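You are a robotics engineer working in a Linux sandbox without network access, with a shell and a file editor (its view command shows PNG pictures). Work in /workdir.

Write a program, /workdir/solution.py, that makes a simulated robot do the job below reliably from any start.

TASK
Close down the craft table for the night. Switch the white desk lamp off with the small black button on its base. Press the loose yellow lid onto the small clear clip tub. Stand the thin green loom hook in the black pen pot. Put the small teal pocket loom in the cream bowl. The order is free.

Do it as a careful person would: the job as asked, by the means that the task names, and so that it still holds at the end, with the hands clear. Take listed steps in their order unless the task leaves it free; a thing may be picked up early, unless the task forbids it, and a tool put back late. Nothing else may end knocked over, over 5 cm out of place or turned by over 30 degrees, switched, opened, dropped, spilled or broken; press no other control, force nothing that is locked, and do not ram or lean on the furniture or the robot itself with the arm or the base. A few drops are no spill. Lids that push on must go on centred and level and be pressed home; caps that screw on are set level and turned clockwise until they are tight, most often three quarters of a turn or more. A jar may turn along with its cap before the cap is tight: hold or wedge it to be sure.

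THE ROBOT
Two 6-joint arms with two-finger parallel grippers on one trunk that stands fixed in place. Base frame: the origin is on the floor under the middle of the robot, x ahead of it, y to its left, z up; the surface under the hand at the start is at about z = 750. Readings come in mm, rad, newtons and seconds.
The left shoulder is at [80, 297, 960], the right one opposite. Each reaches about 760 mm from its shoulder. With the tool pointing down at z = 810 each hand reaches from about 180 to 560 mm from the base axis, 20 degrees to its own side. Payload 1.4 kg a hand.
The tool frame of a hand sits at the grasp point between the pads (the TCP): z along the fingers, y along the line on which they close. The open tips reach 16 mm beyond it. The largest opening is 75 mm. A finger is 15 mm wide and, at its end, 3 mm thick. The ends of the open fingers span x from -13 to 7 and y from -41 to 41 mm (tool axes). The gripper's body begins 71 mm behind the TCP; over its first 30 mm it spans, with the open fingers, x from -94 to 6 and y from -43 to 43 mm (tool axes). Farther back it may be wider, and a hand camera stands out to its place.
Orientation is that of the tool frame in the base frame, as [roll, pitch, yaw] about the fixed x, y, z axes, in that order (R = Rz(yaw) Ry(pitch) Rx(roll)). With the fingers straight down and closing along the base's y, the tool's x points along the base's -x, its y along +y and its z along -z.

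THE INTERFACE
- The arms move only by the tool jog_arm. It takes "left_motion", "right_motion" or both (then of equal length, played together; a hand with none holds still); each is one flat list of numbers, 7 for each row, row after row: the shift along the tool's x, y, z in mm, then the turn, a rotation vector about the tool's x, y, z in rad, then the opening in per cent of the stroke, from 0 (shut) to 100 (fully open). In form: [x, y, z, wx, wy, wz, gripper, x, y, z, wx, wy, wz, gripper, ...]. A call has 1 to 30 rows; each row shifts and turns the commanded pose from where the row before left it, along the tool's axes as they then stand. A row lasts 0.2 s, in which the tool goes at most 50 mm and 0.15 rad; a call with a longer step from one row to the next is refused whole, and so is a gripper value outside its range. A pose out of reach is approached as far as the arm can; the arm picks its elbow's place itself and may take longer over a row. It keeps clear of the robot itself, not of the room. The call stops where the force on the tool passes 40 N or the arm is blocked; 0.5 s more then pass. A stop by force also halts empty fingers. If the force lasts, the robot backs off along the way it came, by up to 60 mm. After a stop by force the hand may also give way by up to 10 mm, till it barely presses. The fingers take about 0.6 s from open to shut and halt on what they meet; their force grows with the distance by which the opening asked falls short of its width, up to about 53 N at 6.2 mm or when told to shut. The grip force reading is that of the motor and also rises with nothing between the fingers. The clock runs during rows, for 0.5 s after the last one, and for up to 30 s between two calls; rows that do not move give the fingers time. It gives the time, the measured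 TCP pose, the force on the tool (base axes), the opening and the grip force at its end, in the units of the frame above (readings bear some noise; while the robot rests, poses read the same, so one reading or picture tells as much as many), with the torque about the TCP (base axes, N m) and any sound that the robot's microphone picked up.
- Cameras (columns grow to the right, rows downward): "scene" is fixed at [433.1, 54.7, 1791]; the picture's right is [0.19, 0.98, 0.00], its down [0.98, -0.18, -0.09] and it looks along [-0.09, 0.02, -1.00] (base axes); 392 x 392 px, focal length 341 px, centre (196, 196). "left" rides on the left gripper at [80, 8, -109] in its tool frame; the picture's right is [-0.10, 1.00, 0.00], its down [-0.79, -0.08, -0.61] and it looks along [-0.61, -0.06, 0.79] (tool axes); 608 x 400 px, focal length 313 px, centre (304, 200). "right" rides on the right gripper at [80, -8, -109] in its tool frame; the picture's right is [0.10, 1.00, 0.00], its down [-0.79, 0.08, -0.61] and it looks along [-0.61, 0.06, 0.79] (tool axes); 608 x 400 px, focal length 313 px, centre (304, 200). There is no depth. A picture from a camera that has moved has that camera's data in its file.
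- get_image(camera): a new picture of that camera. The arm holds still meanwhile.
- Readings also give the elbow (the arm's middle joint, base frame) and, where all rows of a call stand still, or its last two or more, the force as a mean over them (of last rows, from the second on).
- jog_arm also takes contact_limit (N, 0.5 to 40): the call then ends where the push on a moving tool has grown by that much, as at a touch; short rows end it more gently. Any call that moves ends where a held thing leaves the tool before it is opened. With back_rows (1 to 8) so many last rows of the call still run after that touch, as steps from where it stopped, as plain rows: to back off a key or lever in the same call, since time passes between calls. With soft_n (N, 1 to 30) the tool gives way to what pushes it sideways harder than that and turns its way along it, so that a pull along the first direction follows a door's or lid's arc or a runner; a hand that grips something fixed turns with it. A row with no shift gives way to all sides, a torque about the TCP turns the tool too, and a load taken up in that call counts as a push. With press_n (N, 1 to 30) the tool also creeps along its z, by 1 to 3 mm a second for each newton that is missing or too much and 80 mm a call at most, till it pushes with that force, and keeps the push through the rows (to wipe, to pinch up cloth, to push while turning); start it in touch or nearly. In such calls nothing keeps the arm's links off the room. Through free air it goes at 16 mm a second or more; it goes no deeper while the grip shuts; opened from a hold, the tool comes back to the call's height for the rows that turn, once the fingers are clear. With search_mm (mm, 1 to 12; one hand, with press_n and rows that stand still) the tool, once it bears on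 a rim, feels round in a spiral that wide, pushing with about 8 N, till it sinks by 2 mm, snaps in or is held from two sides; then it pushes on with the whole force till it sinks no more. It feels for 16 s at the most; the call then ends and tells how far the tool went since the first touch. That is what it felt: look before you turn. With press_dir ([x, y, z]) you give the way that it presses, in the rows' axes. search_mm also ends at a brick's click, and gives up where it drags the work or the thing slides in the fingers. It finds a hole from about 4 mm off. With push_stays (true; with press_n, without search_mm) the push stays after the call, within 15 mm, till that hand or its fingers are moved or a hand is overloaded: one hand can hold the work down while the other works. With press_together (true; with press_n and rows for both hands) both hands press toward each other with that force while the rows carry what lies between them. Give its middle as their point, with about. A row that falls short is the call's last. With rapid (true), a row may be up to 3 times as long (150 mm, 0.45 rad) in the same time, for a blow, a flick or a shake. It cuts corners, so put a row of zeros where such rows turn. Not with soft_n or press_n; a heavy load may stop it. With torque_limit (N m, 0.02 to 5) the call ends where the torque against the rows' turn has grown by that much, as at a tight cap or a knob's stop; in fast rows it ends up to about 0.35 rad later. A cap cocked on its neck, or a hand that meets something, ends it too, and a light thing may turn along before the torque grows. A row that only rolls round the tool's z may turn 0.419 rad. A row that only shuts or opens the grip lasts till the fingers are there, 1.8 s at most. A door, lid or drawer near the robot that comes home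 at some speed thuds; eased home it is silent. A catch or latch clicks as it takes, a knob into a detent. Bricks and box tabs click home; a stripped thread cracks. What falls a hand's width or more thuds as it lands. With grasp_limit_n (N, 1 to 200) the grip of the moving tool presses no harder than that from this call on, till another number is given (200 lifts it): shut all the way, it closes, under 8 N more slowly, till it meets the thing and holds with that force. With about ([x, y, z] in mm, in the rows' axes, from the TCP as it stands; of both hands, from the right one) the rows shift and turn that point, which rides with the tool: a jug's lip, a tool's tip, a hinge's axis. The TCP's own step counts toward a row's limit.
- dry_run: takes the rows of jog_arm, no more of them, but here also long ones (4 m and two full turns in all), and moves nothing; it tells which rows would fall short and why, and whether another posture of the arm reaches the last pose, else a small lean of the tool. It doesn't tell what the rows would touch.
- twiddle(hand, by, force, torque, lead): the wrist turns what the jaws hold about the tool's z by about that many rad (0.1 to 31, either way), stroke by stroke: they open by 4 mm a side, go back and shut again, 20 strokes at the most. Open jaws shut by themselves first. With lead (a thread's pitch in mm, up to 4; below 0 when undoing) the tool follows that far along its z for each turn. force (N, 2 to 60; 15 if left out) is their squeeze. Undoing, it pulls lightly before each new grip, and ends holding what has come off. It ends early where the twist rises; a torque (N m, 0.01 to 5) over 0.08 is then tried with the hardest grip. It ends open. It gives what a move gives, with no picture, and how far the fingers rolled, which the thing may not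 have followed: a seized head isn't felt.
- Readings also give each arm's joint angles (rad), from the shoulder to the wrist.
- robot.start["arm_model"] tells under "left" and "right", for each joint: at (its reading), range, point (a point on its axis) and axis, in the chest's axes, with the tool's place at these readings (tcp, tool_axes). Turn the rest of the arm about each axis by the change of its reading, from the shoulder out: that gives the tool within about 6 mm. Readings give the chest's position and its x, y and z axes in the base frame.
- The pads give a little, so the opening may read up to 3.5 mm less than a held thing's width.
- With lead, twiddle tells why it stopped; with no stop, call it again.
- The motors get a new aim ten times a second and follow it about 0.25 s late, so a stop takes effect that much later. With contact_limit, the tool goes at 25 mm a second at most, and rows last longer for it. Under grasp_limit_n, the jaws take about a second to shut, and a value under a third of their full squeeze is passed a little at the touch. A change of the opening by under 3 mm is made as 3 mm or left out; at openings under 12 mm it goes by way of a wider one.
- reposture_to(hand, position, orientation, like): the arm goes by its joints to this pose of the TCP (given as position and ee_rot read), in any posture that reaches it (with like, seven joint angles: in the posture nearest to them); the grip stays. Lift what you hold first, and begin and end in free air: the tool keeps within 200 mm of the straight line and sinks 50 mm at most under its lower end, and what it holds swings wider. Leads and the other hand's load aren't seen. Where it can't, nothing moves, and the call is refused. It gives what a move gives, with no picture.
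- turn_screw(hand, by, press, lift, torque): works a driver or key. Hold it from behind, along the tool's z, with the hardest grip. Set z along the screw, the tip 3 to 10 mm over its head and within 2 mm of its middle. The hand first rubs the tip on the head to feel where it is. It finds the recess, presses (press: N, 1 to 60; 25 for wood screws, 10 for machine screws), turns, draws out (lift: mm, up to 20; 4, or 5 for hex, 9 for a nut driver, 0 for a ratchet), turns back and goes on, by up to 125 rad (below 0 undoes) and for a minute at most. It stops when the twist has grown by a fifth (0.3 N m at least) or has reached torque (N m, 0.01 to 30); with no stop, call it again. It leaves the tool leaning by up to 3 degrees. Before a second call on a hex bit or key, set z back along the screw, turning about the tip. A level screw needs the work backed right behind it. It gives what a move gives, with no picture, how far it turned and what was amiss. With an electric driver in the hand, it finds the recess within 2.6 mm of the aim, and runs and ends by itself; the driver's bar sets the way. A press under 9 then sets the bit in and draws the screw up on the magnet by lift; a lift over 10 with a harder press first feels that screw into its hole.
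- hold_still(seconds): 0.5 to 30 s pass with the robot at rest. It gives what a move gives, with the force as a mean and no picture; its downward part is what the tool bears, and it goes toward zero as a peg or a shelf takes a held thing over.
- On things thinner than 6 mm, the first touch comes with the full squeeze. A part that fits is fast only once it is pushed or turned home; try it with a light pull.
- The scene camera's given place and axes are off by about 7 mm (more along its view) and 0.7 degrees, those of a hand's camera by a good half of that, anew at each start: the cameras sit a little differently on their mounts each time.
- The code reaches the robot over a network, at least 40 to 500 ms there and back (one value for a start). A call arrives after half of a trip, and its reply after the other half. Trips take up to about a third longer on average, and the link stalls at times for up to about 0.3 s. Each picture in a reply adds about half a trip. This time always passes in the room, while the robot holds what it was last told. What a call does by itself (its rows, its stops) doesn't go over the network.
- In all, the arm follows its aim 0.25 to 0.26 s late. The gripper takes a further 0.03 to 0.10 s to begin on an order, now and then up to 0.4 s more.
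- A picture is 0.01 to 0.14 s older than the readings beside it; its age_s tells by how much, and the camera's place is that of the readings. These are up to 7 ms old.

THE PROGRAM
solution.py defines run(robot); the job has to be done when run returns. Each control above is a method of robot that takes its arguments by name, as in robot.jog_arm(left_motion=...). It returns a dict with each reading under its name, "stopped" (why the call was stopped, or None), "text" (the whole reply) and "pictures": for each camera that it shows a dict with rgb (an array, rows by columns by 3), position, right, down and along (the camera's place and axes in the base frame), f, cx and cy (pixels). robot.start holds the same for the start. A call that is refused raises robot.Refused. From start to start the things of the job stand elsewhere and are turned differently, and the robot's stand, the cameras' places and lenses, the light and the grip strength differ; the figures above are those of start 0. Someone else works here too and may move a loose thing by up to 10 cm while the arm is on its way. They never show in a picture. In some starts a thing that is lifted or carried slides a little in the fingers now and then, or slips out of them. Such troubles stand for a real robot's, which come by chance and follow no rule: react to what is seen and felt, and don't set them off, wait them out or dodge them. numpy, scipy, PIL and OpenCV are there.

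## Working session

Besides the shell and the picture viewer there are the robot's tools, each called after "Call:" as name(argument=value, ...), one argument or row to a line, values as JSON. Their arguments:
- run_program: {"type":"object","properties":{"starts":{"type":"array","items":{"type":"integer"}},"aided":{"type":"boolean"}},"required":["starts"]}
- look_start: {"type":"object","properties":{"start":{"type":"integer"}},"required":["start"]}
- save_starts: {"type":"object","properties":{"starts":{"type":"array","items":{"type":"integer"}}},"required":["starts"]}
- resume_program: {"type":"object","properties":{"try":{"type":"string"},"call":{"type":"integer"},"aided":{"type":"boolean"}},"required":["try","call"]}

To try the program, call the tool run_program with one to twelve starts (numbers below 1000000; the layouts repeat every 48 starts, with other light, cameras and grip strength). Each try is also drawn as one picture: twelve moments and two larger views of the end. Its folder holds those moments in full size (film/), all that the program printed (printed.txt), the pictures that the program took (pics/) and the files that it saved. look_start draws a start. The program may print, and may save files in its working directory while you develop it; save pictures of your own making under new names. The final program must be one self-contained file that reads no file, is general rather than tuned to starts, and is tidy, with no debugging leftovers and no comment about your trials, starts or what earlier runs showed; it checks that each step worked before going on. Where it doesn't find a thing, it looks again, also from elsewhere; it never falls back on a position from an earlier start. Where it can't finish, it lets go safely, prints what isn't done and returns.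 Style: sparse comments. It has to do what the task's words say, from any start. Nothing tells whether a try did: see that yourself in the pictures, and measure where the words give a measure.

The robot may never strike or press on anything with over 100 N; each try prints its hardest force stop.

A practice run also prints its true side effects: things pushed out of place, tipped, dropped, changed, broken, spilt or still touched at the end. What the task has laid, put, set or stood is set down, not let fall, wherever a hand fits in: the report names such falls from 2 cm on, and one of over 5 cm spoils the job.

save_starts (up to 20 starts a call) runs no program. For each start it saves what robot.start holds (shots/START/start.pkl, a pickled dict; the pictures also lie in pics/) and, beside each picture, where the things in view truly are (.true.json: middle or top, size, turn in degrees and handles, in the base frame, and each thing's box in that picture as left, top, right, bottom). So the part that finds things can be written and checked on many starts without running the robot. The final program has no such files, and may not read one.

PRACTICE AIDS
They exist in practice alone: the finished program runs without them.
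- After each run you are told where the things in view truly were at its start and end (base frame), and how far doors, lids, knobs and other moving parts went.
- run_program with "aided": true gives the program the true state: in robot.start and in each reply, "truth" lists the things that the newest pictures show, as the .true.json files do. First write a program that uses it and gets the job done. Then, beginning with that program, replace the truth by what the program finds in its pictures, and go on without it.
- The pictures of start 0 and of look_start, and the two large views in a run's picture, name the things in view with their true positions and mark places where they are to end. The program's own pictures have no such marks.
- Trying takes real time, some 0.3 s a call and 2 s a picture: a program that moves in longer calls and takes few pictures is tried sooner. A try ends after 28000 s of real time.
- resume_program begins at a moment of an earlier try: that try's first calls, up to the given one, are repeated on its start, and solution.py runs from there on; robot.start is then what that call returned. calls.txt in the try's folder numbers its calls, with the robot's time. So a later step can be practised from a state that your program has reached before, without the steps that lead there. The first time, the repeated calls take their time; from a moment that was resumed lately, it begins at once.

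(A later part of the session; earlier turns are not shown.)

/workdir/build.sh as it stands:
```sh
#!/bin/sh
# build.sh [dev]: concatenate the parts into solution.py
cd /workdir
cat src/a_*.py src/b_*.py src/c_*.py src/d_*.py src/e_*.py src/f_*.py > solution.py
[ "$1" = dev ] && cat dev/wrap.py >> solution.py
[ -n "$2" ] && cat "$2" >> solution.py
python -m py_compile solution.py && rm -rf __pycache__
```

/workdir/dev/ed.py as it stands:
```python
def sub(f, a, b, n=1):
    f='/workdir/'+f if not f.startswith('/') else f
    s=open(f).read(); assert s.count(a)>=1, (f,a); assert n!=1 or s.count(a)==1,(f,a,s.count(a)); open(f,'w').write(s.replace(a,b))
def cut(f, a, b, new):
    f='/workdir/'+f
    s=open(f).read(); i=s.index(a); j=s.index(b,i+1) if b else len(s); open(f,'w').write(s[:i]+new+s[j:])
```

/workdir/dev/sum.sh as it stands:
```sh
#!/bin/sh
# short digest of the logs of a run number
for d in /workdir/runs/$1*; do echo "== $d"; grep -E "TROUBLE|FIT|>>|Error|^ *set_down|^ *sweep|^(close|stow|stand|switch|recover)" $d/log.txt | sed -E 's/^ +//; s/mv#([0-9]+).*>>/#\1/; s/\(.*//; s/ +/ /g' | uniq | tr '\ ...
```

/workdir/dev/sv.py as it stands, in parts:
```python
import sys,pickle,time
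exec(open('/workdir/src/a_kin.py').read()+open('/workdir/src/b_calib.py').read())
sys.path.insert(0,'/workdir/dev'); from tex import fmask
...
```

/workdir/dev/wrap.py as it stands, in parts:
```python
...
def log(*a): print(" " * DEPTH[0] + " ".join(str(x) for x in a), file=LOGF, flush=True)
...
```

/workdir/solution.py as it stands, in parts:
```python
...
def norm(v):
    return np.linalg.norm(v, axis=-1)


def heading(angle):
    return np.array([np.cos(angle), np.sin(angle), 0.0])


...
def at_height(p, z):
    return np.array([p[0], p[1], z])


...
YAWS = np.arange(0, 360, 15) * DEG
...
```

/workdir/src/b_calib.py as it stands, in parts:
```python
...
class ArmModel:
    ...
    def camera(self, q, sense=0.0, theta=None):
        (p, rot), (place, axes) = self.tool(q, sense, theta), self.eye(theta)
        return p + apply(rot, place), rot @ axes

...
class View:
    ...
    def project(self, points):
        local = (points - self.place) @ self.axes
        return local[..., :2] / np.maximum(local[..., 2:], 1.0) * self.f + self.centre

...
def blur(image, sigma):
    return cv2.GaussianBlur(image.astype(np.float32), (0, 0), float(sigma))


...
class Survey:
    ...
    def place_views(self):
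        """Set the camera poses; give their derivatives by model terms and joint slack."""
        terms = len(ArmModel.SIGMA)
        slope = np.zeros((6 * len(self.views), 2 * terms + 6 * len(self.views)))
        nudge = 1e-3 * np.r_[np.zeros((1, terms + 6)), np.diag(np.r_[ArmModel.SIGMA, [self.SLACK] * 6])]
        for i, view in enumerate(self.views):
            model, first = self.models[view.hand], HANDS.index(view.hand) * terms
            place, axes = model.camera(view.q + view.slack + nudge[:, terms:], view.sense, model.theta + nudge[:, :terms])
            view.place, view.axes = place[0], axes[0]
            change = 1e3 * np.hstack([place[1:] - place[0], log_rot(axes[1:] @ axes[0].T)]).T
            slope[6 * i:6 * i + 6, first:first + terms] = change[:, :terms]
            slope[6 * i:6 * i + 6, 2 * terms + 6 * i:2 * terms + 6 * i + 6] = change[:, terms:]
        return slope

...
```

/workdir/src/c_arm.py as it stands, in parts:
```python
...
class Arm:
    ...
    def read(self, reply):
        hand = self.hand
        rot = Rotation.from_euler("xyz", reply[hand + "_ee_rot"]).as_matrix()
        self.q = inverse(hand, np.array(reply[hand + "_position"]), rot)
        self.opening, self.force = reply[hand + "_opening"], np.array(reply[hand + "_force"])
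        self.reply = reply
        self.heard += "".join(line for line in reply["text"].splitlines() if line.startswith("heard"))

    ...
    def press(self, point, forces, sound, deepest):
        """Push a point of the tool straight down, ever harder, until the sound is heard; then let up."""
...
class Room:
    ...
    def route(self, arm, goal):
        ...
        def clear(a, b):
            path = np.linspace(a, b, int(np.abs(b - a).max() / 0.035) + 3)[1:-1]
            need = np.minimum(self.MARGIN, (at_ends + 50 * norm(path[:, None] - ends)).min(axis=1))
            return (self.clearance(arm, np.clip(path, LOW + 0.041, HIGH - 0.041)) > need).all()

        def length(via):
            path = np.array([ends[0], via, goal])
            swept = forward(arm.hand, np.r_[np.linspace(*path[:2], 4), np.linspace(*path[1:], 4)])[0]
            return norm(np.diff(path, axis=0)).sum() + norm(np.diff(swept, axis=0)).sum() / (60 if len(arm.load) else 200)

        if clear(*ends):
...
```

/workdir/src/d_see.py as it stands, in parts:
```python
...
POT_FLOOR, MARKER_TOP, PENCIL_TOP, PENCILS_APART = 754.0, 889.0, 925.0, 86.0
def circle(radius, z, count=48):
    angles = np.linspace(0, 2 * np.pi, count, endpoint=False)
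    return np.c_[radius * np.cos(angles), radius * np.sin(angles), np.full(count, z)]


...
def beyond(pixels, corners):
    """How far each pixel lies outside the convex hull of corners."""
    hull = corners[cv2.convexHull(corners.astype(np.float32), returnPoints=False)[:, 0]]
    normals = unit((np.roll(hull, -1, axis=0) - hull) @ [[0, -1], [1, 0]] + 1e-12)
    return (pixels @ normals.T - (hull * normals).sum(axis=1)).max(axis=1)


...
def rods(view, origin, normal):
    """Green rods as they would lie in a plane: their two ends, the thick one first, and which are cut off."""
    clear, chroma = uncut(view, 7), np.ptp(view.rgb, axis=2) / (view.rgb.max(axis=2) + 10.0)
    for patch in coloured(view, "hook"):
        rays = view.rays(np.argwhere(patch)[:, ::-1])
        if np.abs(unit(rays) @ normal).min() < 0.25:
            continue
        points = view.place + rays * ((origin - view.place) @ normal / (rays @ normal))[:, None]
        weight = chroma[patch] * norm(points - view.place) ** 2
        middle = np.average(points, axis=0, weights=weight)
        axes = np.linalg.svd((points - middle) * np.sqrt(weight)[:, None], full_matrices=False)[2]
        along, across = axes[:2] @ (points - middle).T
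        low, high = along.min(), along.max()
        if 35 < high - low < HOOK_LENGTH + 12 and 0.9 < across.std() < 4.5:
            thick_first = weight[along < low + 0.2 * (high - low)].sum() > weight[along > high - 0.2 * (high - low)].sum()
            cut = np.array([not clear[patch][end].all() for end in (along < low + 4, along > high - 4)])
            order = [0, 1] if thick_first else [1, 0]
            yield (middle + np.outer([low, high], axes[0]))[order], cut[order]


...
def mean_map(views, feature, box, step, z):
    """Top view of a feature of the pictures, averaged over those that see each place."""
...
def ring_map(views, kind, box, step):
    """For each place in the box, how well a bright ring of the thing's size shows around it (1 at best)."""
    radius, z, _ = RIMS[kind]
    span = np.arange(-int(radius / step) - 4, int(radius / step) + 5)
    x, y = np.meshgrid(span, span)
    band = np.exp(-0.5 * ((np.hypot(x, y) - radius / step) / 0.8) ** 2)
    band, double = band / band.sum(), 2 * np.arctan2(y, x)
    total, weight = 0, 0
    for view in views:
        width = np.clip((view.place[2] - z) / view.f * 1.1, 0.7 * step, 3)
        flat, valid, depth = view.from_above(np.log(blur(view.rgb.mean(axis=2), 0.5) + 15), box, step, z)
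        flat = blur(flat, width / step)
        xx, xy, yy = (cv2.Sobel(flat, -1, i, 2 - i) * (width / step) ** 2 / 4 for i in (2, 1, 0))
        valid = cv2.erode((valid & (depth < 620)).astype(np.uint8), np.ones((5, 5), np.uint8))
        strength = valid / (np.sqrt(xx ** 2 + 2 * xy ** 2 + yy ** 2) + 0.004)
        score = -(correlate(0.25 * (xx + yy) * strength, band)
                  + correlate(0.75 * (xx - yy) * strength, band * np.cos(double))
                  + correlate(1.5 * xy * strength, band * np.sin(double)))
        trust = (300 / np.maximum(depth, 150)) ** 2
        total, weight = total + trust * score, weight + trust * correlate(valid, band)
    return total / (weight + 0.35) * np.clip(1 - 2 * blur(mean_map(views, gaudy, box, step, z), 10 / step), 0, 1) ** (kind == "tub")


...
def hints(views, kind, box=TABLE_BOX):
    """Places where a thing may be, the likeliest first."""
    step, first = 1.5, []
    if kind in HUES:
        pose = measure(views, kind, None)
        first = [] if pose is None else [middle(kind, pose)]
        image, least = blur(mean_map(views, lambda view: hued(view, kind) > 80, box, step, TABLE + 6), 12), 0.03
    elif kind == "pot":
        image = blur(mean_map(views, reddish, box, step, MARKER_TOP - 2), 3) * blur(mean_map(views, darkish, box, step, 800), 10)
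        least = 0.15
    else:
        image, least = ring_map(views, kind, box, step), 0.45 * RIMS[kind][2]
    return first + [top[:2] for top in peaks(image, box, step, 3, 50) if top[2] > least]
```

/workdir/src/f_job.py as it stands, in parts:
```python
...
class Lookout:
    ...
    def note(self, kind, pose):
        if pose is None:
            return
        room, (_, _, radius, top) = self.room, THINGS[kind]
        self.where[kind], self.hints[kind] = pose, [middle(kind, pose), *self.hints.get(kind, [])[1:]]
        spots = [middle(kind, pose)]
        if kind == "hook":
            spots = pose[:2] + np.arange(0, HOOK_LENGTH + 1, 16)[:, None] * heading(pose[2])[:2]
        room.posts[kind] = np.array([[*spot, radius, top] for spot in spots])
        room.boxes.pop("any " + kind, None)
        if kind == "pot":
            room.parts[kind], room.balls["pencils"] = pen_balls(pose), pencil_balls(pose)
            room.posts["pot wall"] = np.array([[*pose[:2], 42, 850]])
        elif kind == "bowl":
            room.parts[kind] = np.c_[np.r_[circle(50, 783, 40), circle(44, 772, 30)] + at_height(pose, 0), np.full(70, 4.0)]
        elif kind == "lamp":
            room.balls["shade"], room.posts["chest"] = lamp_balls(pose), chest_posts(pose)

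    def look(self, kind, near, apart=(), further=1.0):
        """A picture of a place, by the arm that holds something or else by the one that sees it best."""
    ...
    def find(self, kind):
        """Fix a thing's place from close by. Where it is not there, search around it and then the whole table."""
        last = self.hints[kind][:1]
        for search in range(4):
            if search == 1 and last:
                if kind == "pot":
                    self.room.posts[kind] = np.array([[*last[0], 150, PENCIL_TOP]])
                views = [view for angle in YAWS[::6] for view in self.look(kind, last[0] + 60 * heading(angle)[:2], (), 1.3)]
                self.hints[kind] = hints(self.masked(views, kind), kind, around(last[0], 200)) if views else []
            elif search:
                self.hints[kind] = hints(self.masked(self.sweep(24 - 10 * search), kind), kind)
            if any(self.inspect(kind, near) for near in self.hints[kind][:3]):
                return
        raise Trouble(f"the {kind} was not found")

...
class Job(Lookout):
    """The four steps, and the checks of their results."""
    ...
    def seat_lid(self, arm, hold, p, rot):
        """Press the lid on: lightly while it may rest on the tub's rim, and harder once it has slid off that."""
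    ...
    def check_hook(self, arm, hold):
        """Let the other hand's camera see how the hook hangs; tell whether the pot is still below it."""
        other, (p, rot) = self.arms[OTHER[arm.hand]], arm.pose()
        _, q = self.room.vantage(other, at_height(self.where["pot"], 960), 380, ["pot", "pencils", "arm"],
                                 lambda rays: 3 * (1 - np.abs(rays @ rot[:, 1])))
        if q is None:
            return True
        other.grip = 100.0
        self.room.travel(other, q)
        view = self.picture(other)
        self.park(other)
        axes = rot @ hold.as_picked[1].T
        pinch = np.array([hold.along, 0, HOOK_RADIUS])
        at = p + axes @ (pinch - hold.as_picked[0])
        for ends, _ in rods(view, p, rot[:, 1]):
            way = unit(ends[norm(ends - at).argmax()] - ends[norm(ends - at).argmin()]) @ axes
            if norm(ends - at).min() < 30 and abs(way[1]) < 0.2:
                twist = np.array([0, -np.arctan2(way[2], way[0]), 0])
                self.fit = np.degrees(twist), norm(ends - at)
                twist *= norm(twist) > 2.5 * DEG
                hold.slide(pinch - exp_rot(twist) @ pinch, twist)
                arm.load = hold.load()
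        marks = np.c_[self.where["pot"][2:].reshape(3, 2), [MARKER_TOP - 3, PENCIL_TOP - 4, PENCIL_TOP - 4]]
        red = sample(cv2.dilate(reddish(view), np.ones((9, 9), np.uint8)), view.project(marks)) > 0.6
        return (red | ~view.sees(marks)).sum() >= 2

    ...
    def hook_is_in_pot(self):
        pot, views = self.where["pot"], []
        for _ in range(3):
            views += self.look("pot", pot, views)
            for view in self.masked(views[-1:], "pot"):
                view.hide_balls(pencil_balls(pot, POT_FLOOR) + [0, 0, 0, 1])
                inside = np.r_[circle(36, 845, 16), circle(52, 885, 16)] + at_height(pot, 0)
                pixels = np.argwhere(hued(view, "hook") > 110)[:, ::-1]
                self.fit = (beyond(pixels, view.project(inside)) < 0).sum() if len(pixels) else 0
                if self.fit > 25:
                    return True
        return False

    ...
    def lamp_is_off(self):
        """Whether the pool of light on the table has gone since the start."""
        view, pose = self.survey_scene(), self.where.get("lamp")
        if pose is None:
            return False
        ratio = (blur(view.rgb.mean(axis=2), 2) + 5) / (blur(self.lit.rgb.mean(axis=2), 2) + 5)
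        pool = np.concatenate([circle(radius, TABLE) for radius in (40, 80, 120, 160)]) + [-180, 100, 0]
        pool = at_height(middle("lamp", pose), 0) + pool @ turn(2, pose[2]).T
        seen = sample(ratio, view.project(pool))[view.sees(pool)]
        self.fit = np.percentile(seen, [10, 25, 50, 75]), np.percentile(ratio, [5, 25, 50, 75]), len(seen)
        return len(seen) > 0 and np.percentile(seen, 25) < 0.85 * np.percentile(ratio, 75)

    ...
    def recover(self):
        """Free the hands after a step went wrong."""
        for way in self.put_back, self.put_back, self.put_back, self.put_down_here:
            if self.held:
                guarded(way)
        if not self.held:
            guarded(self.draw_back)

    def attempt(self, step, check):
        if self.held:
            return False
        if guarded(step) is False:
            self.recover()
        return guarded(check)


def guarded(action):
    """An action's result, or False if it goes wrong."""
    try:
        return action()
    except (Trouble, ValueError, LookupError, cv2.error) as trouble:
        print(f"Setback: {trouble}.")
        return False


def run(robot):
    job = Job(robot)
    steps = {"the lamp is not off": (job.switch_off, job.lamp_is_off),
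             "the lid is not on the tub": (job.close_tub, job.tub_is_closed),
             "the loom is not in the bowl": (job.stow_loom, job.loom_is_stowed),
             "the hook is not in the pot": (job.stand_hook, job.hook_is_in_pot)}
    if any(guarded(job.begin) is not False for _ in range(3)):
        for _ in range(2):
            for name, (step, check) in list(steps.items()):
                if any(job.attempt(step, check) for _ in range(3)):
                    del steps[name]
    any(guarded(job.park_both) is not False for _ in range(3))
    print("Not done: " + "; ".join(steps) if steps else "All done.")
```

```bash
cd /workdir; export OPENBLAS_NUM_THREADS=1; cat > /tmp/e.py <<'E'
exec(open('dev/ed.py').read())
sub('src/f_job.py','''                self.fit = np.degrees(twist), norm(ends - at)
''','')
sub('src/f_job.py','''                self.fit = (beyond(pixels, view.project(inside)) < 0).sum() if len(pixels) else 0
                if self.fit > 25:
''','''                if len(pixels) and (beyond(pixels, view.project(inside)) < 0).sum() > 25:
''')
sub('src/f_job.py','''        self.fit = np.percentile(seen, [10, 25, 50, 75]), np.percentile(ratio, [5, 25, 50, 75]), len(seen)
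''','')
sub('src/f_job.py','''            room.parts[kind] = np.c_[np.r_[circle(50, 783, 40), circle(44, 772, 30)] + at_height(pose, 0), np.full(70, 4.0)]
''','''            wall = np.r_[circle(50, 783, 40), circle(44, 772, 30)] + at_height(pose, 0)
            room.parts[kind] = np.c_[wall, np.full(len(wall), 4.0)]
''')
sub('src/f_job.py','''                views = [view for angle in YAWS[::6] for view in self.look(kind, last[0] + 60 * heading(angle)[:2], (), 1.3)]
''','''                spots = last[0] + circle(60, 0, 4)[:, :2]
                views = [view for spot in spots for view in self.look(kind, spot, further=1.3)]
''')
sub('src/b_calib.py','''            place, axes = model.camera(view.q + view.slack + nudge[:, terms:], view.sense, model.theta + nudge[:, :terms])
''','''            q, theta = view.q + view.slack + nudge[:, terms:], model.theta + nudge[:, :terms]
            place, axes = model.camera(q, view.sense, theta)
''')
sub('src/c_arm.py','''            return norm(np.diff(path, axis=0)).sum() + norm(np.diff(swept, axis=0)).sum() / (60 if len(arm.load) else 200)
''','''            turned, moved = (norm(np.diff(way, axis=0)).sum() for way in (path, swept))
            return turned + moved / (60 if len(arm.load) else 200)
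''')
sub('src/d_see.py','''            thick_first = weight[along < low + 0.2 * (high - low)].sum() > weight[along > high - 0.2 * (high - low)].sum()
            cut = np.array([not clear[patch][end].all() for end in (along < low + 4, along > high - 4)])
            order = [0, 1] if thick_first else [1, 0]
''','''            fifth = (high - low) / 5
            order = [0, 1] if weight[along < low + fifth].sum() > weight[along > high - fifth].sum() else [1, 0]
            cut = np.array([not clear[patch][end].all() for end in (along < low + 4, along > high - 4)])
''')
sub('src/d_see.py','''    return total / (weight + 0.35) * np.clip(1 - 2 * blur(mean_map(views, gaudy, box, step, z), 10 / step), 0, 1) ** (kind == "tub")
''','''    rings = total / (weight + 0.35)
    if kind == "tub":
        rings *= np.clip(1 - 2 * blur(mean_map(views, gaudy, box, step, z), 10 / step), 0, 1)
    return rings
''')
sub('src/d_see.py','''        image = blur(mean_map(views, reddish, box, step, MARKER_TOP - 2), 3) * blur(mean_map(views, darkish, box, step, 800), 10)
        least = 0.15
''','''        caps, walls = mean_map(views, reddish, box, step, MARKER_TOP - 2), mean_map(views, darkish, box, step, 800)
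        image, least = blur(caps, 3) * blur(walls, 10), 0.15
''')
cut('src/f_job.py','def guarded(action):',None,'''def guarded(action):
    """An action's result, or False if it goes wrong."""
    try:
        return action()
    except (Trouble, ArithmeticError, LookupError, TypeError, ValueError, cv2.error) as trouble:
        print(f"Setback: {trouble}.")
        return False


def insist(action, times=3):
    """Try an action until it goes through; tell whether it did."""
    return any(guarded(action) is not False for _ in range(times))


def run(robot):
    job = Job(robot)
    steps = {"the lamp is not off": (job.switch_off, job.lamp_is_off),
             "the lid is not on the tub": (job.close_tub, job.tub_is_closed),
             "the loom is not in the bowl": (job.stow_loom, job.loom_is_stowed),
             "the hook is not in the pot": (job.stand_hook, job.hook_is_in_pot)}
    if insist(job.begin):
        for _ in range(2):
            for name, (step, check) in list(steps.items()):
                if any(job.attempt(step, check) for _ in range(3)):
                    del steps[name]
    insist(job.park_both)
    print("Not done: " + "; ".join(steps) if steps else "All done.")
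''')
sub('src/f_job.py','''        for way in self.put_back, self.put_back, self.put_back, self.put_down_here:
            if self.held:
                guarded(way)
        if not self.held:
''','''        if self.held and not insist(self.put_back):
            guarded(self.put_down_here)
        if not self.held:
''')
E
python /tmp/e.py; ./build.sh dev; awk 'length>120 {print FILENAME": "FNR": "length}' src/*; python -m pyflakes solution.py 2>&1 | head
```

```text
python3.13: No module named pyflakes
```

```bash
cd /workdir; export OPENBLAS_NUM_THREADS=1; cat > /tmp/e.py <<'E'
exec(open('dev/ed.py').read())
sub('src/f_job.py','''        if self.held and not insist(self.put_back):
            guarded(self.put_down_here)
''','''        for way in self.put_back, self.put_back, self.put_back, self.put_down_here:
            if self.held:
                guarded(way)
''')
E
python /tmp/e.py; ./build.sh dev
```

```text
(no output)
```

Call:
run_program(
  starts=[174,219,129,103,83,79,355,64],
)

```text
start 174: the program ran to its end; ended at 308 s after 165 calls; force stops 0; side effects: none; picture: runs/035_start174/film.png
truly, at the start (base frame, mm): desk lamp switch middle [720.0, 133.0, 772.0], slid to -0.0 (shut 0.0, open 2.0); clip tub middle [468.0, 314.0, 765.0], turned 133.0 degrees; spare loom hook middle [239.0, 208.0, 753.0], turned -148.0 degrees; pen pot top [286.0, 75.0, 754.0], turned 2.0 degrees; pocket loom middle [340.0, -40.0, 761.0], turned 31.0 degrees; sorting bowl top [465.0, -133.0, 757.0], turned -6.0 degrees; pencil middle [272.0, 47.0, 839.0], turned 64.0 degrees; pen middle [302.0, 51.0, 825.0], turned 122.0 degrees; pencil middle [301.0, 103.0, 839.0], turned -117.0 degrees; pen middle [314.0, 75.0, 825.0], turned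 -176.0 degrees; marker pen middle [269.0, 76.0, 821.0], turned 109.0 degrees; pen middle [272.0, 99.0, 825.0], turned -62.0 degrees; pen pot middle [286.0, 75.0, 799.0], turned 2.0 degrees; sorting bowl middle [465.0, -133.0, 769.0], turned -6.0 degrees; lid middle [540.0, 200.0, 755.0], turned -90.0 degrees; desk lamp middle [714.0, 219.0, 978.0], turned -143.0 degrees
truly, at the end (base frame, mm): desk lamp switch middle [720.0, 133.0, 772.0], slid to -0.0 (shut 0.0, open 2.0); clip tub middle [468.0, 314.0, 765.0], turned 133.0 degrees; spare loom hook middle [302.0, 76.0, 817.0], turned -177.0 degrees; pen pot top [286.0, 75.0, 754.0], turned 2.0 degrees; pocket loom middle [465.0, -134.0, 776.0], turned 2.0 degrees; sorting bowl top [465.0, -133.0, 757.0], turned -5.0 degrees; pencil middle [301.0, 103.0, 839.0], turned -117.0 degrees; lid middle [468.0, 314.0, 778.0], turned -77.0 degrees; pen middle [272.0, 99.0, 825.0], turned -62.0 degrees; marker pen middle [269.0, 76.0, 821.0], turned 109.0 degrees; kitchen scale middle [300.0, -600.0, 759.0], turned -90.0 degrees; pen middle [314.0, 75.0, 825.0], turned -175.0 degrees; pencil middle [272.0, 47.0, 839.0], turned 64.0 degrees; pen pot middle [286.0, 75.0, 799.0], turned 2.0 degrees; pen middle [302.0, 51.0, 825.0], turned 122.0 degrees; loom hook middle [538.0, -392.0, 753.0], turned 48.0 degrees
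truly, parts that move: desk lamp switch slides from 0 (shut) to 2 (open) mm: -0 at the start, -0 to 1.2 on the way, -0 at the end
All done.

start 219: the program ran to its end; ended at 395 s after 190 calls; force stops 0; side effects: none; picture: runs/035_start219/film.png
truly, at the start (base frame, mm): desk lamp switch middle [770.0, 183.0, 772.0], slid to -0.0 (shut 0.0, open 2.0); clip tub middle [488.0, 369.0, 765.0], turned -146.0 degrees; spare loom hook middle [286.0, 207.0, 753.0], turned -76.0 degrees; pocket loom middle [396.0, 26.0, 761.0], turned 138.0 degrees; sorting bowl top [377.0, -137.0, 757.0], turned 112.0 degrees; pencil middle [271.0, -29.0, 839.0], turned 81.0 degrees; pencil middle [281.0, 34.0, 839.0], turned -97.0 degrees; pen middle [249.0, -6.0, 825.0], turned 22.0 degrees; pen middle [253.0, 20.0, 825.0], turned -40.0 degrees; pen middle [297.0, -16.0, 825.0], turned 136.0 degrees; marker pen middle [292.0, 7.0, 821.0], turned -53.0 degrees; pen pot middle [276.0, 3.0, 799.0], turned -160.0 degrees; sorting bowl middle [377.0, -137.0, 769.0], turned 112.0 degrees; lid middle [590.0, 250.0, 755.0], turned -90.0 degrees
truly, at the end (base frame, mm): desk lamp switch middle [770.0, 183.0, 772.0], slid to -0.0 (shut 0.0, open 2.0); spare loom hook middle [277.0, -3.0, 806.0], turned 167.0 degrees; pen pot top [276.0, 3.0, 754.0], turned -160.0 degrees; pocket loom middle [378.0, -137.0, 776.0], turned -151.0 degrees; sorting bowl top [377.0, -137.0, 757.0], turned 112.0 degrees; kitchen scale middle [350.0, -550.0, 759.0], turned -90.0 degrees; lid middle [490.0, 369.0, 778.0], turned -78.0 degrees; kitchen scale tare button middle [264.0, -605.0, 769.0], slid to -0.0 (shut 0.0, open 2.0); sorting bowl middle [377.0, -137.0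, 769.0], turned 112.0 degrees; pencil middle [281.0, 34.0, 839.0], turned -97.0 degrees; pencil middle [271.0, -29.0, 839.0], turned 81.0 degrees; pen middle [253.0, 20.0, 825.0], turned -40.0 degrees; pen middle [297.0, -16.0, 825.0], turned 135.0 degrees; pen middle [249.0, -6.0, 825.0], turned 22.0 degrees; marker pen middle [293.0, 8.0, 822.0], turned -108.0 degrees; pen pot middle [276.0, 3.0, 799.0], turned -160.0 degrees
truly, parts that move: desk lamp switch slides from 0 (shut) to 2 (open) mm: -0 at the start, -0 to 1.4 on the way, -0 at the end; band drawer slides from 0 (shut) to 280 (open) mm: 0 at the start, 0 to 0 on the way, 0 at the end; kitchen scale tare button slides from 0 (shut) to 2 (open) mm: -0 at the start, -0 to -0 on the way, -0 at the end
All done.

start 129: the program ran to its end; ended at 411 s after 192 calls; force stops 0; side effects: none; picture: runs/035_start129/film.png
truly, at the start (base frame, mm): clip tub middle [657.0, 22.0, 765.0], turned 53.0 degrees; spare loom hook middle [457.0, 171.0, 753.0], turned -99.0 degrees; pen pot top [344.0, 37.0, 754.0], turned 98.0 degrees; pocket loom middle [575.0, -122.0, 761.0], turned -141.0 degrees; sorting bowl top [425.0, -121.0, 757.0], turned -134.0 degrees; pencil middle [314.0, 49.0, 839.0], turned -21.0 degrees; pen middle [321.0, 20.0, 825.0], turned 34.0 degrees; pen middle [341.0, 65.0, 825.0], turned -80.0 degrees; pencil middle [373.0, 25.0, 839.0], turned 160.0 degrees; pen middle [366.0, 55.0, 825.0], turned -142.0 degrees; marker pen middle [344.0, 20.0, 821.0], turned -155.0 degrees; pen pot middle [344.0, 37.0, 799.0], turned 98.0 degrees; loom hook middle [245.0, -516.0, 753.0], turned 3.0 degrees; blue band on the pegs middle [357.0, -556.0, 767.0]; unfinished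 fishtail bracelet middle [328.0, -569.0, 754.0]; pink band woven into the fishtail middle [357.0, -556.0, 761.0]
truly, at the end (base frame, mm): desk lamp switch middle [745.0, -273.0, 772.0], slid to -0.0 (shut 0.0, open 2.0); clip tub middle [659.0, 22.0, 765.0], turned 54.0 degrees; spare loom hook middle [332.0, 37.0, 808.0], turned 85.0 degrees; pen pot top [344.0, 37.0, 754.0], turned 98.0 degrees; pocket loom middle [426.0, -120.0, 776.0], turned -166.0 degrees; sorting bowl top [426.0, -121.0, 757.0], turned -133.0 degrees; loom hook middle [245.0, -516.0, 753.0], turned 3.0 degrees; blue band on the pegs middle [357.0, -556.0, 767.0]; pink band woven into the fishtail middle [357.0, -556.0, 761.0]; unfinished fishtail bracelet middle [328.0, -569.0, 754.0]; peg loom middle [444.0, -490.0, 761.0], turned 36.0 degrees; pen middle [341.0, 65.0, 825.0], turned -80.0 degrees; pencil middle [314.0, 49.0, 839.0], turned -21.0 degrees; pen middle [366.0, 55.0, 825.0], turned -142.0 degrees; loose pink loom band middle [163.0, -625.0, 751.0]; loose pink loom band middle [149.0, -625.0, 752.0]
truly, parts that move: desk lamp switch slides from 0 (shut) to 2 (open) mm: -0 at the start, -0 to 1 on the way, -0 at the end; band drawer slides from 0 (shut) to 280 (open) mm: 0 at the start, 0 to 0 on the way, 0 at the end
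All done.

start 103: the program ran to its end; ended at 385 s after 187 calls; force stops 0; side effects: none; picture: runs/035_start103/film.png
truly, at the start (base frame, mm): desk lamp switch middle [745.0, -344.0, 772.0], slid to -0.0 (shut 0.0, open 2.0); clip tub middle [658.0, -60.0, 765.0], turned -131.0 degrees; spare loom hook middle [450.0, -30.0, 753.0], turned -36.0 degrees; pen pot top [255.0, -108.0, 754.0], turned -134.0 degrees; pocket loom middle [542.0, -155.0, 761.0], turned 88.0 degrees; sorting bowl top [396.0, -91.0, 757.0], turned -137.0 degrees; pencil middle [246.0, -78.0, 839.0], turned -72.0 degrees; pen middle [227.0, -102.0, 825.0], turned -14.0 degrees; marker pen middle [268.0, -98.0, 821.0], turned -28.0 degrees; pen middle [282.0, -116.0, 825.0], turned 162.0 degrees; pencil middle [264.0, -139.0, 839.0], turned 107.0 degrees; pen middle [235.0, -128.0, 825.0], turned 48.0 degrees; pen pot middle [255.0, -108.0, 799.0], turned -134.0 degrees; sorting bowl middle [396.0, -91.0, 769.0], turned -137.0 degrees; band drawer middle [404.0, -150.0, 651.0], slid to 0.0 (shut 0.0, open 280.0); loom hook middle [245.0, -587.0, 753.0], turned 3.0 degrees
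truly, at the end (base frame, mm): desk lamp switch middle [745.0, -344.0, 772.0], slid to -0.0 (shut 0.0, open 2.0); clip tub middle [657.0, -61.0, 765.0], turned -132.0 degrees; spare loom hook middle [257.0, -90.0, 813.0], turned -119.0 degrees; pen pot top [255.0, -108.0, 754.0], turned -134.0 degrees; pocket loom middle [397.0, -90.0, 775.0], turned 44.0 degrees; sorting bowl top [396.0, -91.0, 757.0], turned -137.0 degrees; pencil middle [264.0, -139.0, 839.0], turned 107.0 degrees; pen middle [235.0, -128.0, 825.0], turned 48.0 degrees; pen middle [282.0, -116.0, 825.0], turned 162.0 degrees; pen middle [227.0, -102.0, 825.0], turned -14.0 degrees; marker pen middle [268.0, -98.0, 821.0], turned -28.0 degrees; pencil middle [246.0, -78.0, 839.0], turned -72.0 degrees; pen pot middle [255.0, -108.0, 799.0], turned -134.0 degrees; loom hook middle [245.0, -587.0, 753.0], turned 3.0 degrees; blue band on the pegs middle [357.0, -627.0, 767.0]; peg loom middle [444.0, -561.0, 761.0], turned 36.0 degrees
truly, parts that move: desk lamp switch slides from 0 (shut) to 2 (open) mm: -0 at the start, -0 to 1 on the way, -0 at the end; band drawer slides from 0 (shut) to 280 (open) mm: 0 at the start, 0 to 0 on the way, 0 at the end
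Setback: the fingers did not get down beside the loom.
All done.

start 83: the program ran to its end; ended at 518 s after 242 calls; force stops 0; side effects: none; picture: runs/035_start83/film.png
truly, at the start (base frame, mm): desk lamp switch middle [745.0, -203.0, 772.0], slid to -0.0 (shut 0.0, open 2.0); clip tub middle [618.0, 130.0, 765.0], turned -57.0 degrees; spare loom hook middle [475.0, 267.0, 753.0], turned -125.0 degrees; pen pot top [415.0, 26.0, 754.0], turned -110.0 degrees; pocket loom middle [532.0, -46.0, 761.0], turned -97.0 degrees; sorting bowl top [281.0, -66.0, 757.0], turned 179.0 degrees; pencil middle [394.0, 50.0, 839.0], turned -48.0 degrees; pen middle [387.0, 20.0, 825.0], turned 10.0 degrees; marker pen middle [423.0, 41.0, 821.0], turned -3.0 degrees; pen middle [405.0, 0.0, 825.0], turned 72.0 degrees; pencil middle [436.0, 2.0, 839.0], turned 131.0 degrees; pen middle [443.0, 30.0, 825.0], turned -174.0 degrees; loom hook middle [245.0, -445.0, 753.0], turned 3.0 degrees; blue band on the pegs middle [357.0, -485.0, 767.0]; pen pot middle [415.0, 26.0, 799.0], turned -110.0 degrees; pink band woven into the fishtail middle [356.0, -486.0, 761.0]
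truly, at the end (base frame, mm): desk lamp switch middle [745.0, -203.0, 772.0], slid to -0.0 (shut 0.0, open 2.0); clip tub middle [617.0, 130.0, 765.0], turned -55.0 degrees; spare loom hook middle [427.0, 20.0, 810.0], turned 178.0 degrees; pen pot top [415.0, 26.0, 754.0], turned -110.0 degrees; pocket loom middle [282.0, -66.0, 776.0], turned -119.0 degrees; sorting bowl top [282.0, -66.0, 757.0], turned 180.0 degrees; loom hook middle [245.0, -445.0, 753.0], turned 3.0 degrees; blue band on the pegs middle [357.0, -485.0, 767.0]; pink band woven into the fishtail middle [356.0, -486.0, 761.0]; unfinished fishtail bracelet middle [327.0, -498.0, 754.0]; peg loom middle [444.0, -419.0, 761.0], turned 36.0 degrees; loose pink loom band middle [163.0, -554.0, 751.0]; flame loom bracelet middle [491.0, -468.0, 756.0]; blue and white loom bracelet middle [454.0, -527.0, 757.0]; pastel loom bracelet middle [431.0, -573.0, 760.0]; harlequin loom bracelet middle [474.0, -536.0, 762.0]
truly, parts that move: desk lamp switch slides from 0 (shut) to 2 (open) mm: -0 at the start, -0 to 0.6 on the way, -0 at the end; band drawer slides from 0 (shut) to 280 (open) mm: 0 at the start, 0 to 0 on the way, 0 at the end
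All done.

start 79: the program ran to its end; ended at 419 s after 217 calls; force stops 0; side effects: none; picture: runs/035_start79/film.png
truly, at the start (base frame, mm): desk lamp switch middle [768.0, 391.0, 772.0], slid to -0.0 (shut 0.0, open 2.0); clip tub middle [383.0, 325.0, 765.0], turned 39.0 degrees; spare loom hook middle [401.0, 94.0, 753.0], turned 78.0 degrees; pen pot top [479.0, -21.0, 754.0], turned -142.0 degrees; pocket loom middle [623.0, 155.0, 761.0], turned 101.0 degrees; sorting bowl top [610.0, -134.0, 757.0], turned -49.0 degrees; pen middle [452.0, -12.0, 825.0], turned -22.0 degrees; pen middle [457.0, -38.0, 825.0], turned 40.0 degrees; pencil middle [474.0, 10.0, 839.0], turned -80.0 degrees; pencil middle [484.0, -53.0, 839.0], turned 99.0 degrees; marker pen middle [494.0, -13.0, 821.0], turned -35.0 degrees; pen middle [505.0, -32.0, 825.0], turned 154.0 degrees; pen pot middle [479.0, -21.0, 799.0], turned -142.0 degrees; box lid middle [361.0, 757.0, 957.0], turned -37.0 degrees; gift box middle [361.0, 757.0, 908.0], turned -37.0 degrees; C-clip middle [381.0, 338.0, 755.0], turned -147.0 degrees
truly, at the end (base frame, mm): spare loom hook middle [482.0, -26.0, 806.0], turned -176.0 degrees; pen pot top [479.0, -21.0, 754.0], turned -142.0 degrees; pocket loom middle [612.0, -134.0, 775.0], turned -178.0 degrees; sorting bowl top [610.0, -135.0, 757.0], turned -49.0 degrees; lid middle [383.0, 324.0, 778.0], turned -55.0 degrees; pencil middle [484.0, -53.0, 839.0], turned 99.0 degrees; pen middle [457.0, -38.0, 825.0], turned 40.0 degrees; box lid middle [361.0, 757.0, 957.0], turned -37.0 degrees; gift box middle [361.0, 757.0, 908.0], turned -37.0 degrees; pen middle [452.0, -12.0, 825.0], turned -22.0 degrees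; pen middle [505.0, -33.0, 825.0], turned 153.0 degrees; pencil middle [474.0, 10.0, 839.0], turned -80.0 degrees; pen pot middle [479.0, -21.0, 799.0], turned -142.0 degrees
truly, parts that move: desk lamp switch slides from 0 (shut) to 2 (open) mm: -0 at the start, -0 to 0.8 on the way, -0 at the end; top right chest drawer slides from 0 (shut) to 343 (open) mm: 0 at the start, 0 to 0 on the way, 0 at the end; band drawer slides from 0 (shut) to 280 (open) mm: 0 at the start, 0 to 0 on the way, 0 at the end
All done.

start 355: the program ran to its end; ended at 365 s after 190 calls; force stops 0; side effects: none; picture: runs/035_start355/film.png
truly, at the start (base frame, mm): desk lamp switch middle [770.0, -17.0, 772.0], slid to -0.0 (shut 0.0, open 2.0); clip tub middle [471.0, 21.0, 765.0], turned -135.0 degrees; spare loom hook middle [315.0, 170.0, 753.0], turned -1.0 degrees; pen pot top [240.0, -72.0, 754.0], turned 93.0 degrees; pocket loom middle [375.0, -166.0, 761.0], turned 83.0 degrees; sorting bowl top [362.0, -341.0, 757.0], turned 94.0 degrees; pencil middle [269.0, -86.0, 839.0], turned 156.0 degrees; pen middle [216.0, -87.0, 825.0], turned 29.0 degrees; marker pen middle [239.0, -89.0, 821.0], turned -160.0 degrees; pen middle [263.0, -55.0, 825.0], turned -147.0 degrees; pencil middle [211.0, -58.0, 839.0], turned -26.0 degrees; pen middle [239.0, -44.0, 825.0], turned -85.0 degrees; pen pot middle [240.0, -72.0, 799.0], turned 93.0 degrees; sorting bowl middle [362.0, -341.0, 769.0], turned 94.0 degrees; band drawer middle [392.0, -120.0, 651.0], slid to 0.0 (shut 0.0, open 280.0); lid middle [590.0, 50.0, 755.0], turned -90.0 degrees
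truly, at the end (base frame, mm): desk lamp switch middle [770.0, -17.0, 772.0], slid to -0.0 (shut 0.0, open 2.0); clip tub middle [471.0, 21.0, 765.0], turned -134.0 degrees; spare loom hook middle [248.0, -56.0, 813.0], turned -117.0 degrees; pen pot top [240.0, -72.0, 754.0], turned 93.0 degrees; pocket loom middle [362.0, -341.0, 775.0], turned 15.0 degrees; sorting bowl top [362.0, -341.0, 757.0], turned 93.0 degrees; sorting bowl middle [362.0, -341.0, 769.0], turned 93.0 degrees; pencil middle [269.0, -86.0, 839.0], turned 156.0 degrees; pen middle [216.0, -87.0, 825.0], turned 29.0 degrees; marker pen middle [239.0, -89.0, 821.0], turned -161.0 degrees; pencil middle [211.0, -58.0, 839.0], turned -26.0 degrees; pen middle [263.0, -55.0, 825.0], turned -147.0 degrees; pen pot middle [240.0, -72.0, 799.0], turned 93.0 degrees; pen middle [239.0, -44.0, 825.0], turned -83.0 degrees; loom hook middle [588.0, -542.0, 753.0], turned 48.0 degrees
truly, parts that move: desk lamp switch slides from 0 (shut) to 2 (open) mm: -0 at the start, -0 to 0.6 on the way, -0 at the end; band drawer slides from 0 (shut) to 280 (open) mm: 0 at the start, 0 to 0 on the way, 0 at the end
All done.

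start 64: the program ran to its end; ended at 396 s after 204 calls; force stops 0; side effects: none; picture: runs/035_start64/film.png
truly, at the start (base frame, mm): desk lamp switch middle [670.0, 133.0, 772.0], slid to -0.0 (shut 0.0, open 2.0); clip tub middle [400.0, 348.0, 765.0], turned -87.0 degrees; spare loom hook middle [284.0, 254.0, 753.0], turned -157.0 degrees; pen pot top [250.0, 71.0, 754.0], turned -83.0 degrees; pocket loom middle [351.0, 64.0, 761.0], turned -128.0 degrees; sorting bowl top [242.0, -89.0, 757.0], turned -92.0 degrees; pencil middle [279.0, 59.0, 839.0], turned 158.0 degrees; pen middle [252.0, 43.0, 825.0], turned 99.0 degrees; pen middle [228.0, 53.0, 825.0], turned 37.0 degrees; pencil middle [221.0, 83.0, 839.0], turned -21.0 degrees; pen middle [273.0, 87.0, 825.0], turned -147.0 degrees; marker pen middle [250.0, 88.0, 821.0], turned 23.0 degrees; sorting bowl middle [242.0, -89.0, 769.0], turned -92.0 degrees; pen pot middle [250.0, 71.0, 799.0], turned -83.0 degrees; lid middle [490.0, 200.0, 755.0], turned -90.0 degrees; peg loom middle [610.0, -233.0, 761.0], turned 81.0 degrees
truly, at the end (base frame, mm): desk lamp switch middle [670.0, 133.0, 772.0], slid to -0.0 (shut 0.0, open 2.0); spare loom hook middle [242.0, 50.0, 815.0], turned 63.0 degrees; pen pot top [250.0, 71.0, 754.0], turned -83.0 degrees; pocket loom middle [244.0, -89.0, 776.0], turned -87.0 degrees; sorting bowl top [242.0, -89.0, 757.0], turned -92.0 degrees; lid middle [398.0, 347.0, 778.0], turned -114.0 degrees; pencil middle [221.0, 83.0, 839.0], turned -21.0 degrees; pen middle [273.0, 87.0, 825.0], turned -147.0 degrees; loom hook middle [488.0, -392.0, 753.0], turned 48.0 degrees; marker pen middle [250.0, 88.0, 821.0], turned 23.0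 degrees; kitchen scale middle [250.0, -600.0, 759.0], turned -90.0 degrees; pencil middle [279.0, 59.0, 839.0], turned 158.0 degrees; loose blue loom band middle [394.0, -571.0, 751.0]; sorting bowl middle [242.0, -89.0, 769.0], turned -92.0 degrees; pen middle [228.0, 53.0, 825.0], turned 37.0 degrees; pen pot middle [250.0, 71.0, 799.0], turned -83.0 degrees
truly, parts that move: desk lamp switch slides from 0 (shut) to 2 (open) mm: -0 at the start, -0 to 0.8 on the way, -0 at the end
Setback: the loom is not in the fingers as it should be.
All done.
```

```bash
cd /workdir; export OPENBLAS_NUM_THREADS=1; sh dev/sum.sh 035 500; python dev/lidp.py 035 | cut -c1-260; grep -n -B22 -A3 -m1 "TROUBLE" runs/035_start103/log.txt | cut -c1-170;  grep -n -B12 -A3 -m1 "TROUBLE" runs/035_start64/log.txt | cut -c1-170
```

```text
== /workdir/runs/035_start103
sweep;switch_off;#52 None ['heard: click'];close_tub;#95 None ['heard: snap'];stow_loom;TROUBLE the fingers did not get down beside the loom;recover;stow_loom;stand_hook;

== /workdir/runs/035_start129
sweep;switch_off;#49 None ['heard: click'];close_tub;set_down;#122 None ['heard: snap'];stow_loom;stand_hook;

== /workdir/runs/035_start174
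sweep;switch_off;#54 None ['heard: click'];close_tub;#95 None ['heard: snap'];stow_loom;stand_hook;

== /workdir/runs/035_start219
sweep;switch_off;#52 None ['heard: click'];close_tub;#98 None ['heard: snap'];stow_loom;stand_hook;

== /workdir/runs/035_start355
sweep;switch_off;#48 None ['heard: click'];close_tub;#95 None ['heard: snap'];stow_loom;stand_hook;set_down;

== /workdir/runs/035_start64
sweep;switch_off;#55 None ['heard: click'];close_tub;#96 None ['heard: snap'];stow_loom;TROUBLE the loom is not in the fingers as it should be;recover;stow_loom;stand_hook;set_down;

== /workdir/runs/035_start79
sweep;switch_off;#52 None ['heard: click'];close_tub;#90 None ['heard: snap'];stow_loom;set_down;stand_hook;set_down;

== /workdir/runs/035_start83
sweep;switch_off;#64 None ['heard: click'];close_tub;set_down;#148 None ['heard: snap'];stow_loom;stand_hook;set_down;

035_start103 lid [-6.2  0.  16.3] tilt 47

035_start129 lid [-6.2  0.  16.3] tilt 47

035_start174 lid [-2.6  0.  17.1] tilt 28

035_start219 lid [-2.9  0.  16.8] tilt 28

035_start355 lid [-5.3  0.  17.4] tilt 36

035_start64 lid [-1.7  0.  17.1] tilt 20

035_start79 lid [-2.7  0.  17.5] tilt 28

035_start83 lid [-4.8  0.  17.3] tilt 36

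232-   mv#105 r t219 [ 548.  -176.8  834.4] F [ 0.  -0.4 -0.7] o56.0 g0 lag [ 1 -4 -1  3 -7  2]
233-   pic 26 right ties 6 slack [ 0.8 -0.3 -0.1  0.3  1.5  0.5]
234-   measure([view], loom, [ 546.   -154.53    1.54], [ 546.   -154.53    1.54]) #106
235-    => [ 546.17 -154.53    1.54] 0.1s
236-   mv#107 r t222 [ 544.5 -156.1  778.2] F [-1.1 -1.6  2.2] o56.0 g0 lag [ 4 14  2  4  3  2]
237-   settle(right, [ 546.1  -156.76  782.62], R(z=[ 0.01  0.34 -0.94]), 1.50) #107
238-    mv#108 r t224 [ 541.7 -158.1  779.1] F [-0.3 -0.1 -1.8] o56.0 g0 lag [ -1 -24   7  -8   3  -5]
239-    mv#109 r t226 [ 548.5 -156.9  784.6] F [10.8  1.8 -1.8] o56.0 g0 lag [  3 -20   5  -7   2   0]
240-    mv#110 r t227 [ 545.4 -155.4  783.7] F [-10.9  -3.3   0.7] o56.0 g0 lag [ 3  9 -1 -7 -3  7]
241-    mv#111 r t228 [ 544.7 -157.8  777.8] F [4.7 1.5 0.5] o56.0 g0 lag [ -2  12 -16  11   0   2]
242-    mv#112 r t230 [ 545.6 -156.5  781.7] F [-4.9 -1.4 -1.1] o56.0 g0 lag [ -3  13 -33  21 -11  -6]
243-   mv#113 r t231 [ 546.5 -155.6  775.9] F [-4.3 -0.6  2.2] o56.0 g0 lag [ -4  19 -11   1  -6   0]
244-   lower(right, [ 546.1  -156.76  767.62], R(z=[ 0.01  0.34 -0.94])) #113
245-    mv#114 r t233 [ 546.8 -155.4  775.1] F [-6.7 -0.9  1.6] o56.0 g0 lag [ -3  23 -16   8   7   2]
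246-    mv#115 r t234 [ 548.  -156.6  775.6] F [-6.7 -1.4  1.3] o56.0 g0 lag [ -3  25 -21  11   5  -7]
247-    mv#116 r t235 [ 547.3 -155.4  775. ] F [-9.4 -2.3  3.1] o56.0 g0 lag [-5 24 -1  4 -3 -6]
248-    mv#117 r t236 [ 547.8 -156.9  775. ] F [-10.4  -2.2   3.1] o56.0 g0 lag [-3 21 13 -7 -1 -4]
249-    mv#118 r t238 [ 547.6 -155.9  775.2] F [6.3 0.5 2.1] o56.0 g0 lag [2 1 4 5 8 2]
250-    mv#119 r t239 [ 547.9 -157.3  774.7] F [-11.3  -1.6   4.1] o56.0 g0 lag [ 1 31 -5 12  6  3]
251-    mv#120 r t240 [ 547.7 -156.3  774.6] F [3.7 1.5 5.5] o56.0 g0 lag [ 2 32 13  9  8 -5]
252-    mv#121 r t242 [ 549.2 -156.6  777.5] F [-4.5 -0.8 -1.1] o56.0 g0 lag [ 2  4 -4 -7 -1  1]
253-    => 6.94 7.6s
254:   TROUBLE the fingers did not get down beside the loom
255-  TROUBLE the fingers did not get down beside the loom
256- TROUBLE the fingers did not get down beside the loom
257-recover() #121
239-   mv#110 l t219 [348.9  56.2 833.9] F [ 4.8 -1.9 -0.8] o56.0 g0 lag [  3 -21  13  -4   5   5]
240-   pic 26 left ties 6 slack [-0.5  0.2  0.8  0.7 -0.5  0.1]
241-   measure([view], loom, [348.72  57.69   0.89], [348.72  57.69   0.89]) #111
242-    => [348.58  57.46   0.89] 0.0s
243-   mv#112 l t222 [348.5  57.5 782.1] F [-0.5  0.5  2.1] o56.0 g0 lag [ 3  6 12 -6  3  1]
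244-   settle(left, [348.58  57.46 781.  ], R(z=[ 0.  0. -1.]), 1.50) #112
245-   mv#113 l t223 [347.8  58.4 768.1] F [-4.2  2.2  1.6] o56.0 g0 lag [ 3  7  6 -1 -3 -3]
246-   lower(left, [348.58  57.46 766.  ], R(z=[ 0.  0. -1.])) #113
247-    mv#114 l t224 [348.6  56.2 765.4] F [-1.6  1.1  1.1] o56.0 g0 lag [ 1  3 -2 -1  1  1]
248-    => -0.55 0.8s
249-   set_grip(left, 0) #114
250-    mv#115 l t227 [348.7  56.3 765.3] F [-1.3  1.8  1.2] o0.0 g0 lag [ 2  3 -1 -1  1  3]
251:   TROUBLE the loom is not in the fingers as it should be
252-  TROUBLE the loom is not in the fingers as it should be
253- TROUBLE the loom is not in the fingers as it should be
254-recover() #115
```

```bash
cd /workdir; for r in 103 64; do grep -A400 "^recover" runs/035_start$r/log.txt | grep -E "measure\(|=> \[|pick\(|hints|lower\(" | head -12 | cut -c1-150; done; cat dev/lidp.py | head -20
```

```text
  => [view] 5.4s
 measure([view], bowl, [399.43 -89.33   0.  ]) #125
  => [399.69 -89.44   0.  ] 0.0s
    => [view] 5.7s
   measure([view], bowl, [399.43 -89.33]) #127
    => [399.66 -89.24   0.  ] 0.1s
     => [view] 5.4s
    measure([view], loom, [ 546.17 -154.53]) #129
     => [ 589.88 -181.56    1.56] 0.0s
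   => [right, Hold(loom [-4.1  0.  17.4] tilt 36), 3, None] 3.6s
  pick(right, Hold(loom [-4.1  0.  17.4] tilt 36), 3) #129
   measure([view], loom, [ 589.88 -181.56    1.56], [ 589.88 -181.56    1.56]) #131
  => [view] 11.4s
 measure([view], bowl, [236.65 -93.14   0.  ]) #121
  => [236.75 -93.33   0.  ] 0.0s
    => [view] 4.5s
   measure([view], bowl, [236.65 -93.14]) #123
    => [236.8  -93.13   0.  ] 0.0s
     => [view] 12.6s
    measure([view], loom, [348.58  57.46]) #127
     => [299.29  -9.29   0.89] 0.1s
   => [left, Hold(loom [ 0.  0. 16.] tilt 0), 4, None] 4.0s
  pick(left, Hold(loom [ 0.  0. 16.] tilt 0), 4) #127
   measure([view], loom, [299.29  -9.29   0.89], [299.29  -9.29   0.89]) #130
import sys,glob,re
for d in sorted(sum([glob.glob('/workdir/runs/%s*'%p) for p in sys.argv[1:]],[])):
    try: L=open(d+'/log.txt').read().split('\n')
    except: continue
    out=[];inside=False;mode=None;tub=None;tilt=''
    for i,l in enumerate(L):
        if l.startswith('close_tub'): inside=True
        elif l and not l.startswith(' '): inside=False
        if not inside: continue
        if l.startswith(' bring('): tilt=re.search(r'Hold\((.*)\)\)',l).group(1)
        if l.startswith('  => [['): goal=[float(x) for x in re.search(r'\[\[(.*?)\]',l).group(1).split()]
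        if l.startswith(' lower('):
            aim=[float(x) for x in re.search(r'\[(.*?)\]',l).group(1).split()]; pts=[]
            j=i+1
            while L[j].startswith('  mv'):
                pts.append([float(x) for x in re.search(r'\[(.*?)\]',L[j]).group(1).split()]); j+=1
            h=float(L[j].split()[1])-4
            s=' '.join('%.1f,%.1f,%.1f'%tuple(p[k]-goal[k] for k in range(3)) for p in pts[1:7:2])
            out.append('   goal %.0f %.0f aim %.1f,%.1f h %.1f | %s'%(goal[0],goal[1],aim[0]-goal[0],aim[1]-goal[1],h,s))
        if l.startswith(' press(') and '[]' not in l:
```

```bash
cd /workdir; cat > dev/lidr.py <<'E'
import sys,glob,re
for d in sorted(sum([glob.glob('/workdir/runs/%s*'%p) for p in sys.argv[1:]],[])):
    try: L=open(d+'/log.txt').read().split('\n')
    except: continue
    for i,l in enumerate(L):
        if l.strip().startswith('seat_lid('):
            goal=[float(x) for x in re.findall(r'\[([^\]]*)\]',l)[1].split()]; out=[]; ind=len(l)-len(l.lstrip())
            for m in L[i+1:]:
                if len(m)-len(m.lstrip())<=ind: break
                if m.strip().startswith('press('): out.append('P')
                if 'mv#' in m:
                    p=[float(x) for x in re.findall(r'\[([^\]]*)\]',m)[0].split()]
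                    s='%.0f,%.0f,%.1f%s'%(p[0]-goal[0],p[1]-goal[1],p[2]-goal[2],'*' if 'snap' in m else '!' if 'stopped' in m else '')
                    if 'P' in out: out.append(s)
                    else: out=[s]
            print(d.split('/')[-1][:3],d.split('start')[-1],'t'+re.search(r'tilt (\d+)',l).group(1),' '.join(out))
E
python dev/lidr.py 035
```

```text
035 103 t47 2,2,6.9 P -0,1,4.0 -1,-2,1.8 -4,-1,-1.8* -2,-1,1.7
035 129 t47 2,-0,3.7 P -1,-1,-1.0 -3,-1,-2.8 -2,0,-3.6* -1,1,0.4
035 174 t28 1,-0,1.7 P 0,0,1.2 -0,-0,0.8 -1,0,-0.7* 1,-0,0.7
035 219 t28 3,0,1.5 P 1,-0,0.9 1,-1,0.8 -0,-1,-1.5* 2,0,0.2
035 355 t36 2,-2,1.0 P 2,-2,-0.3 1,-0,-1.5 -1,-2,-0.8 2,-2,0.8 P 0,0,-1.2 -1,-1,-2.5* 2,-1,-0.2
035 64 t20 -0,-1,2.0 P -1,-1,1.5 -2,-0,1.2 -2,-1,0.1 -1,-0,2.4 P -3,0,0.6 -3,-0,-0.6* -1,-0,1.1
035 79 t28 1,-0,3.1 P 1,1,3.2 -0,0,2.6 -1,1,0.9* 1,1,2.0
035 83 t36 3,-1,5.8 P 1,-0,5.4 0,1,4.2 -3,4,-0.8* -1,0,1.1
```

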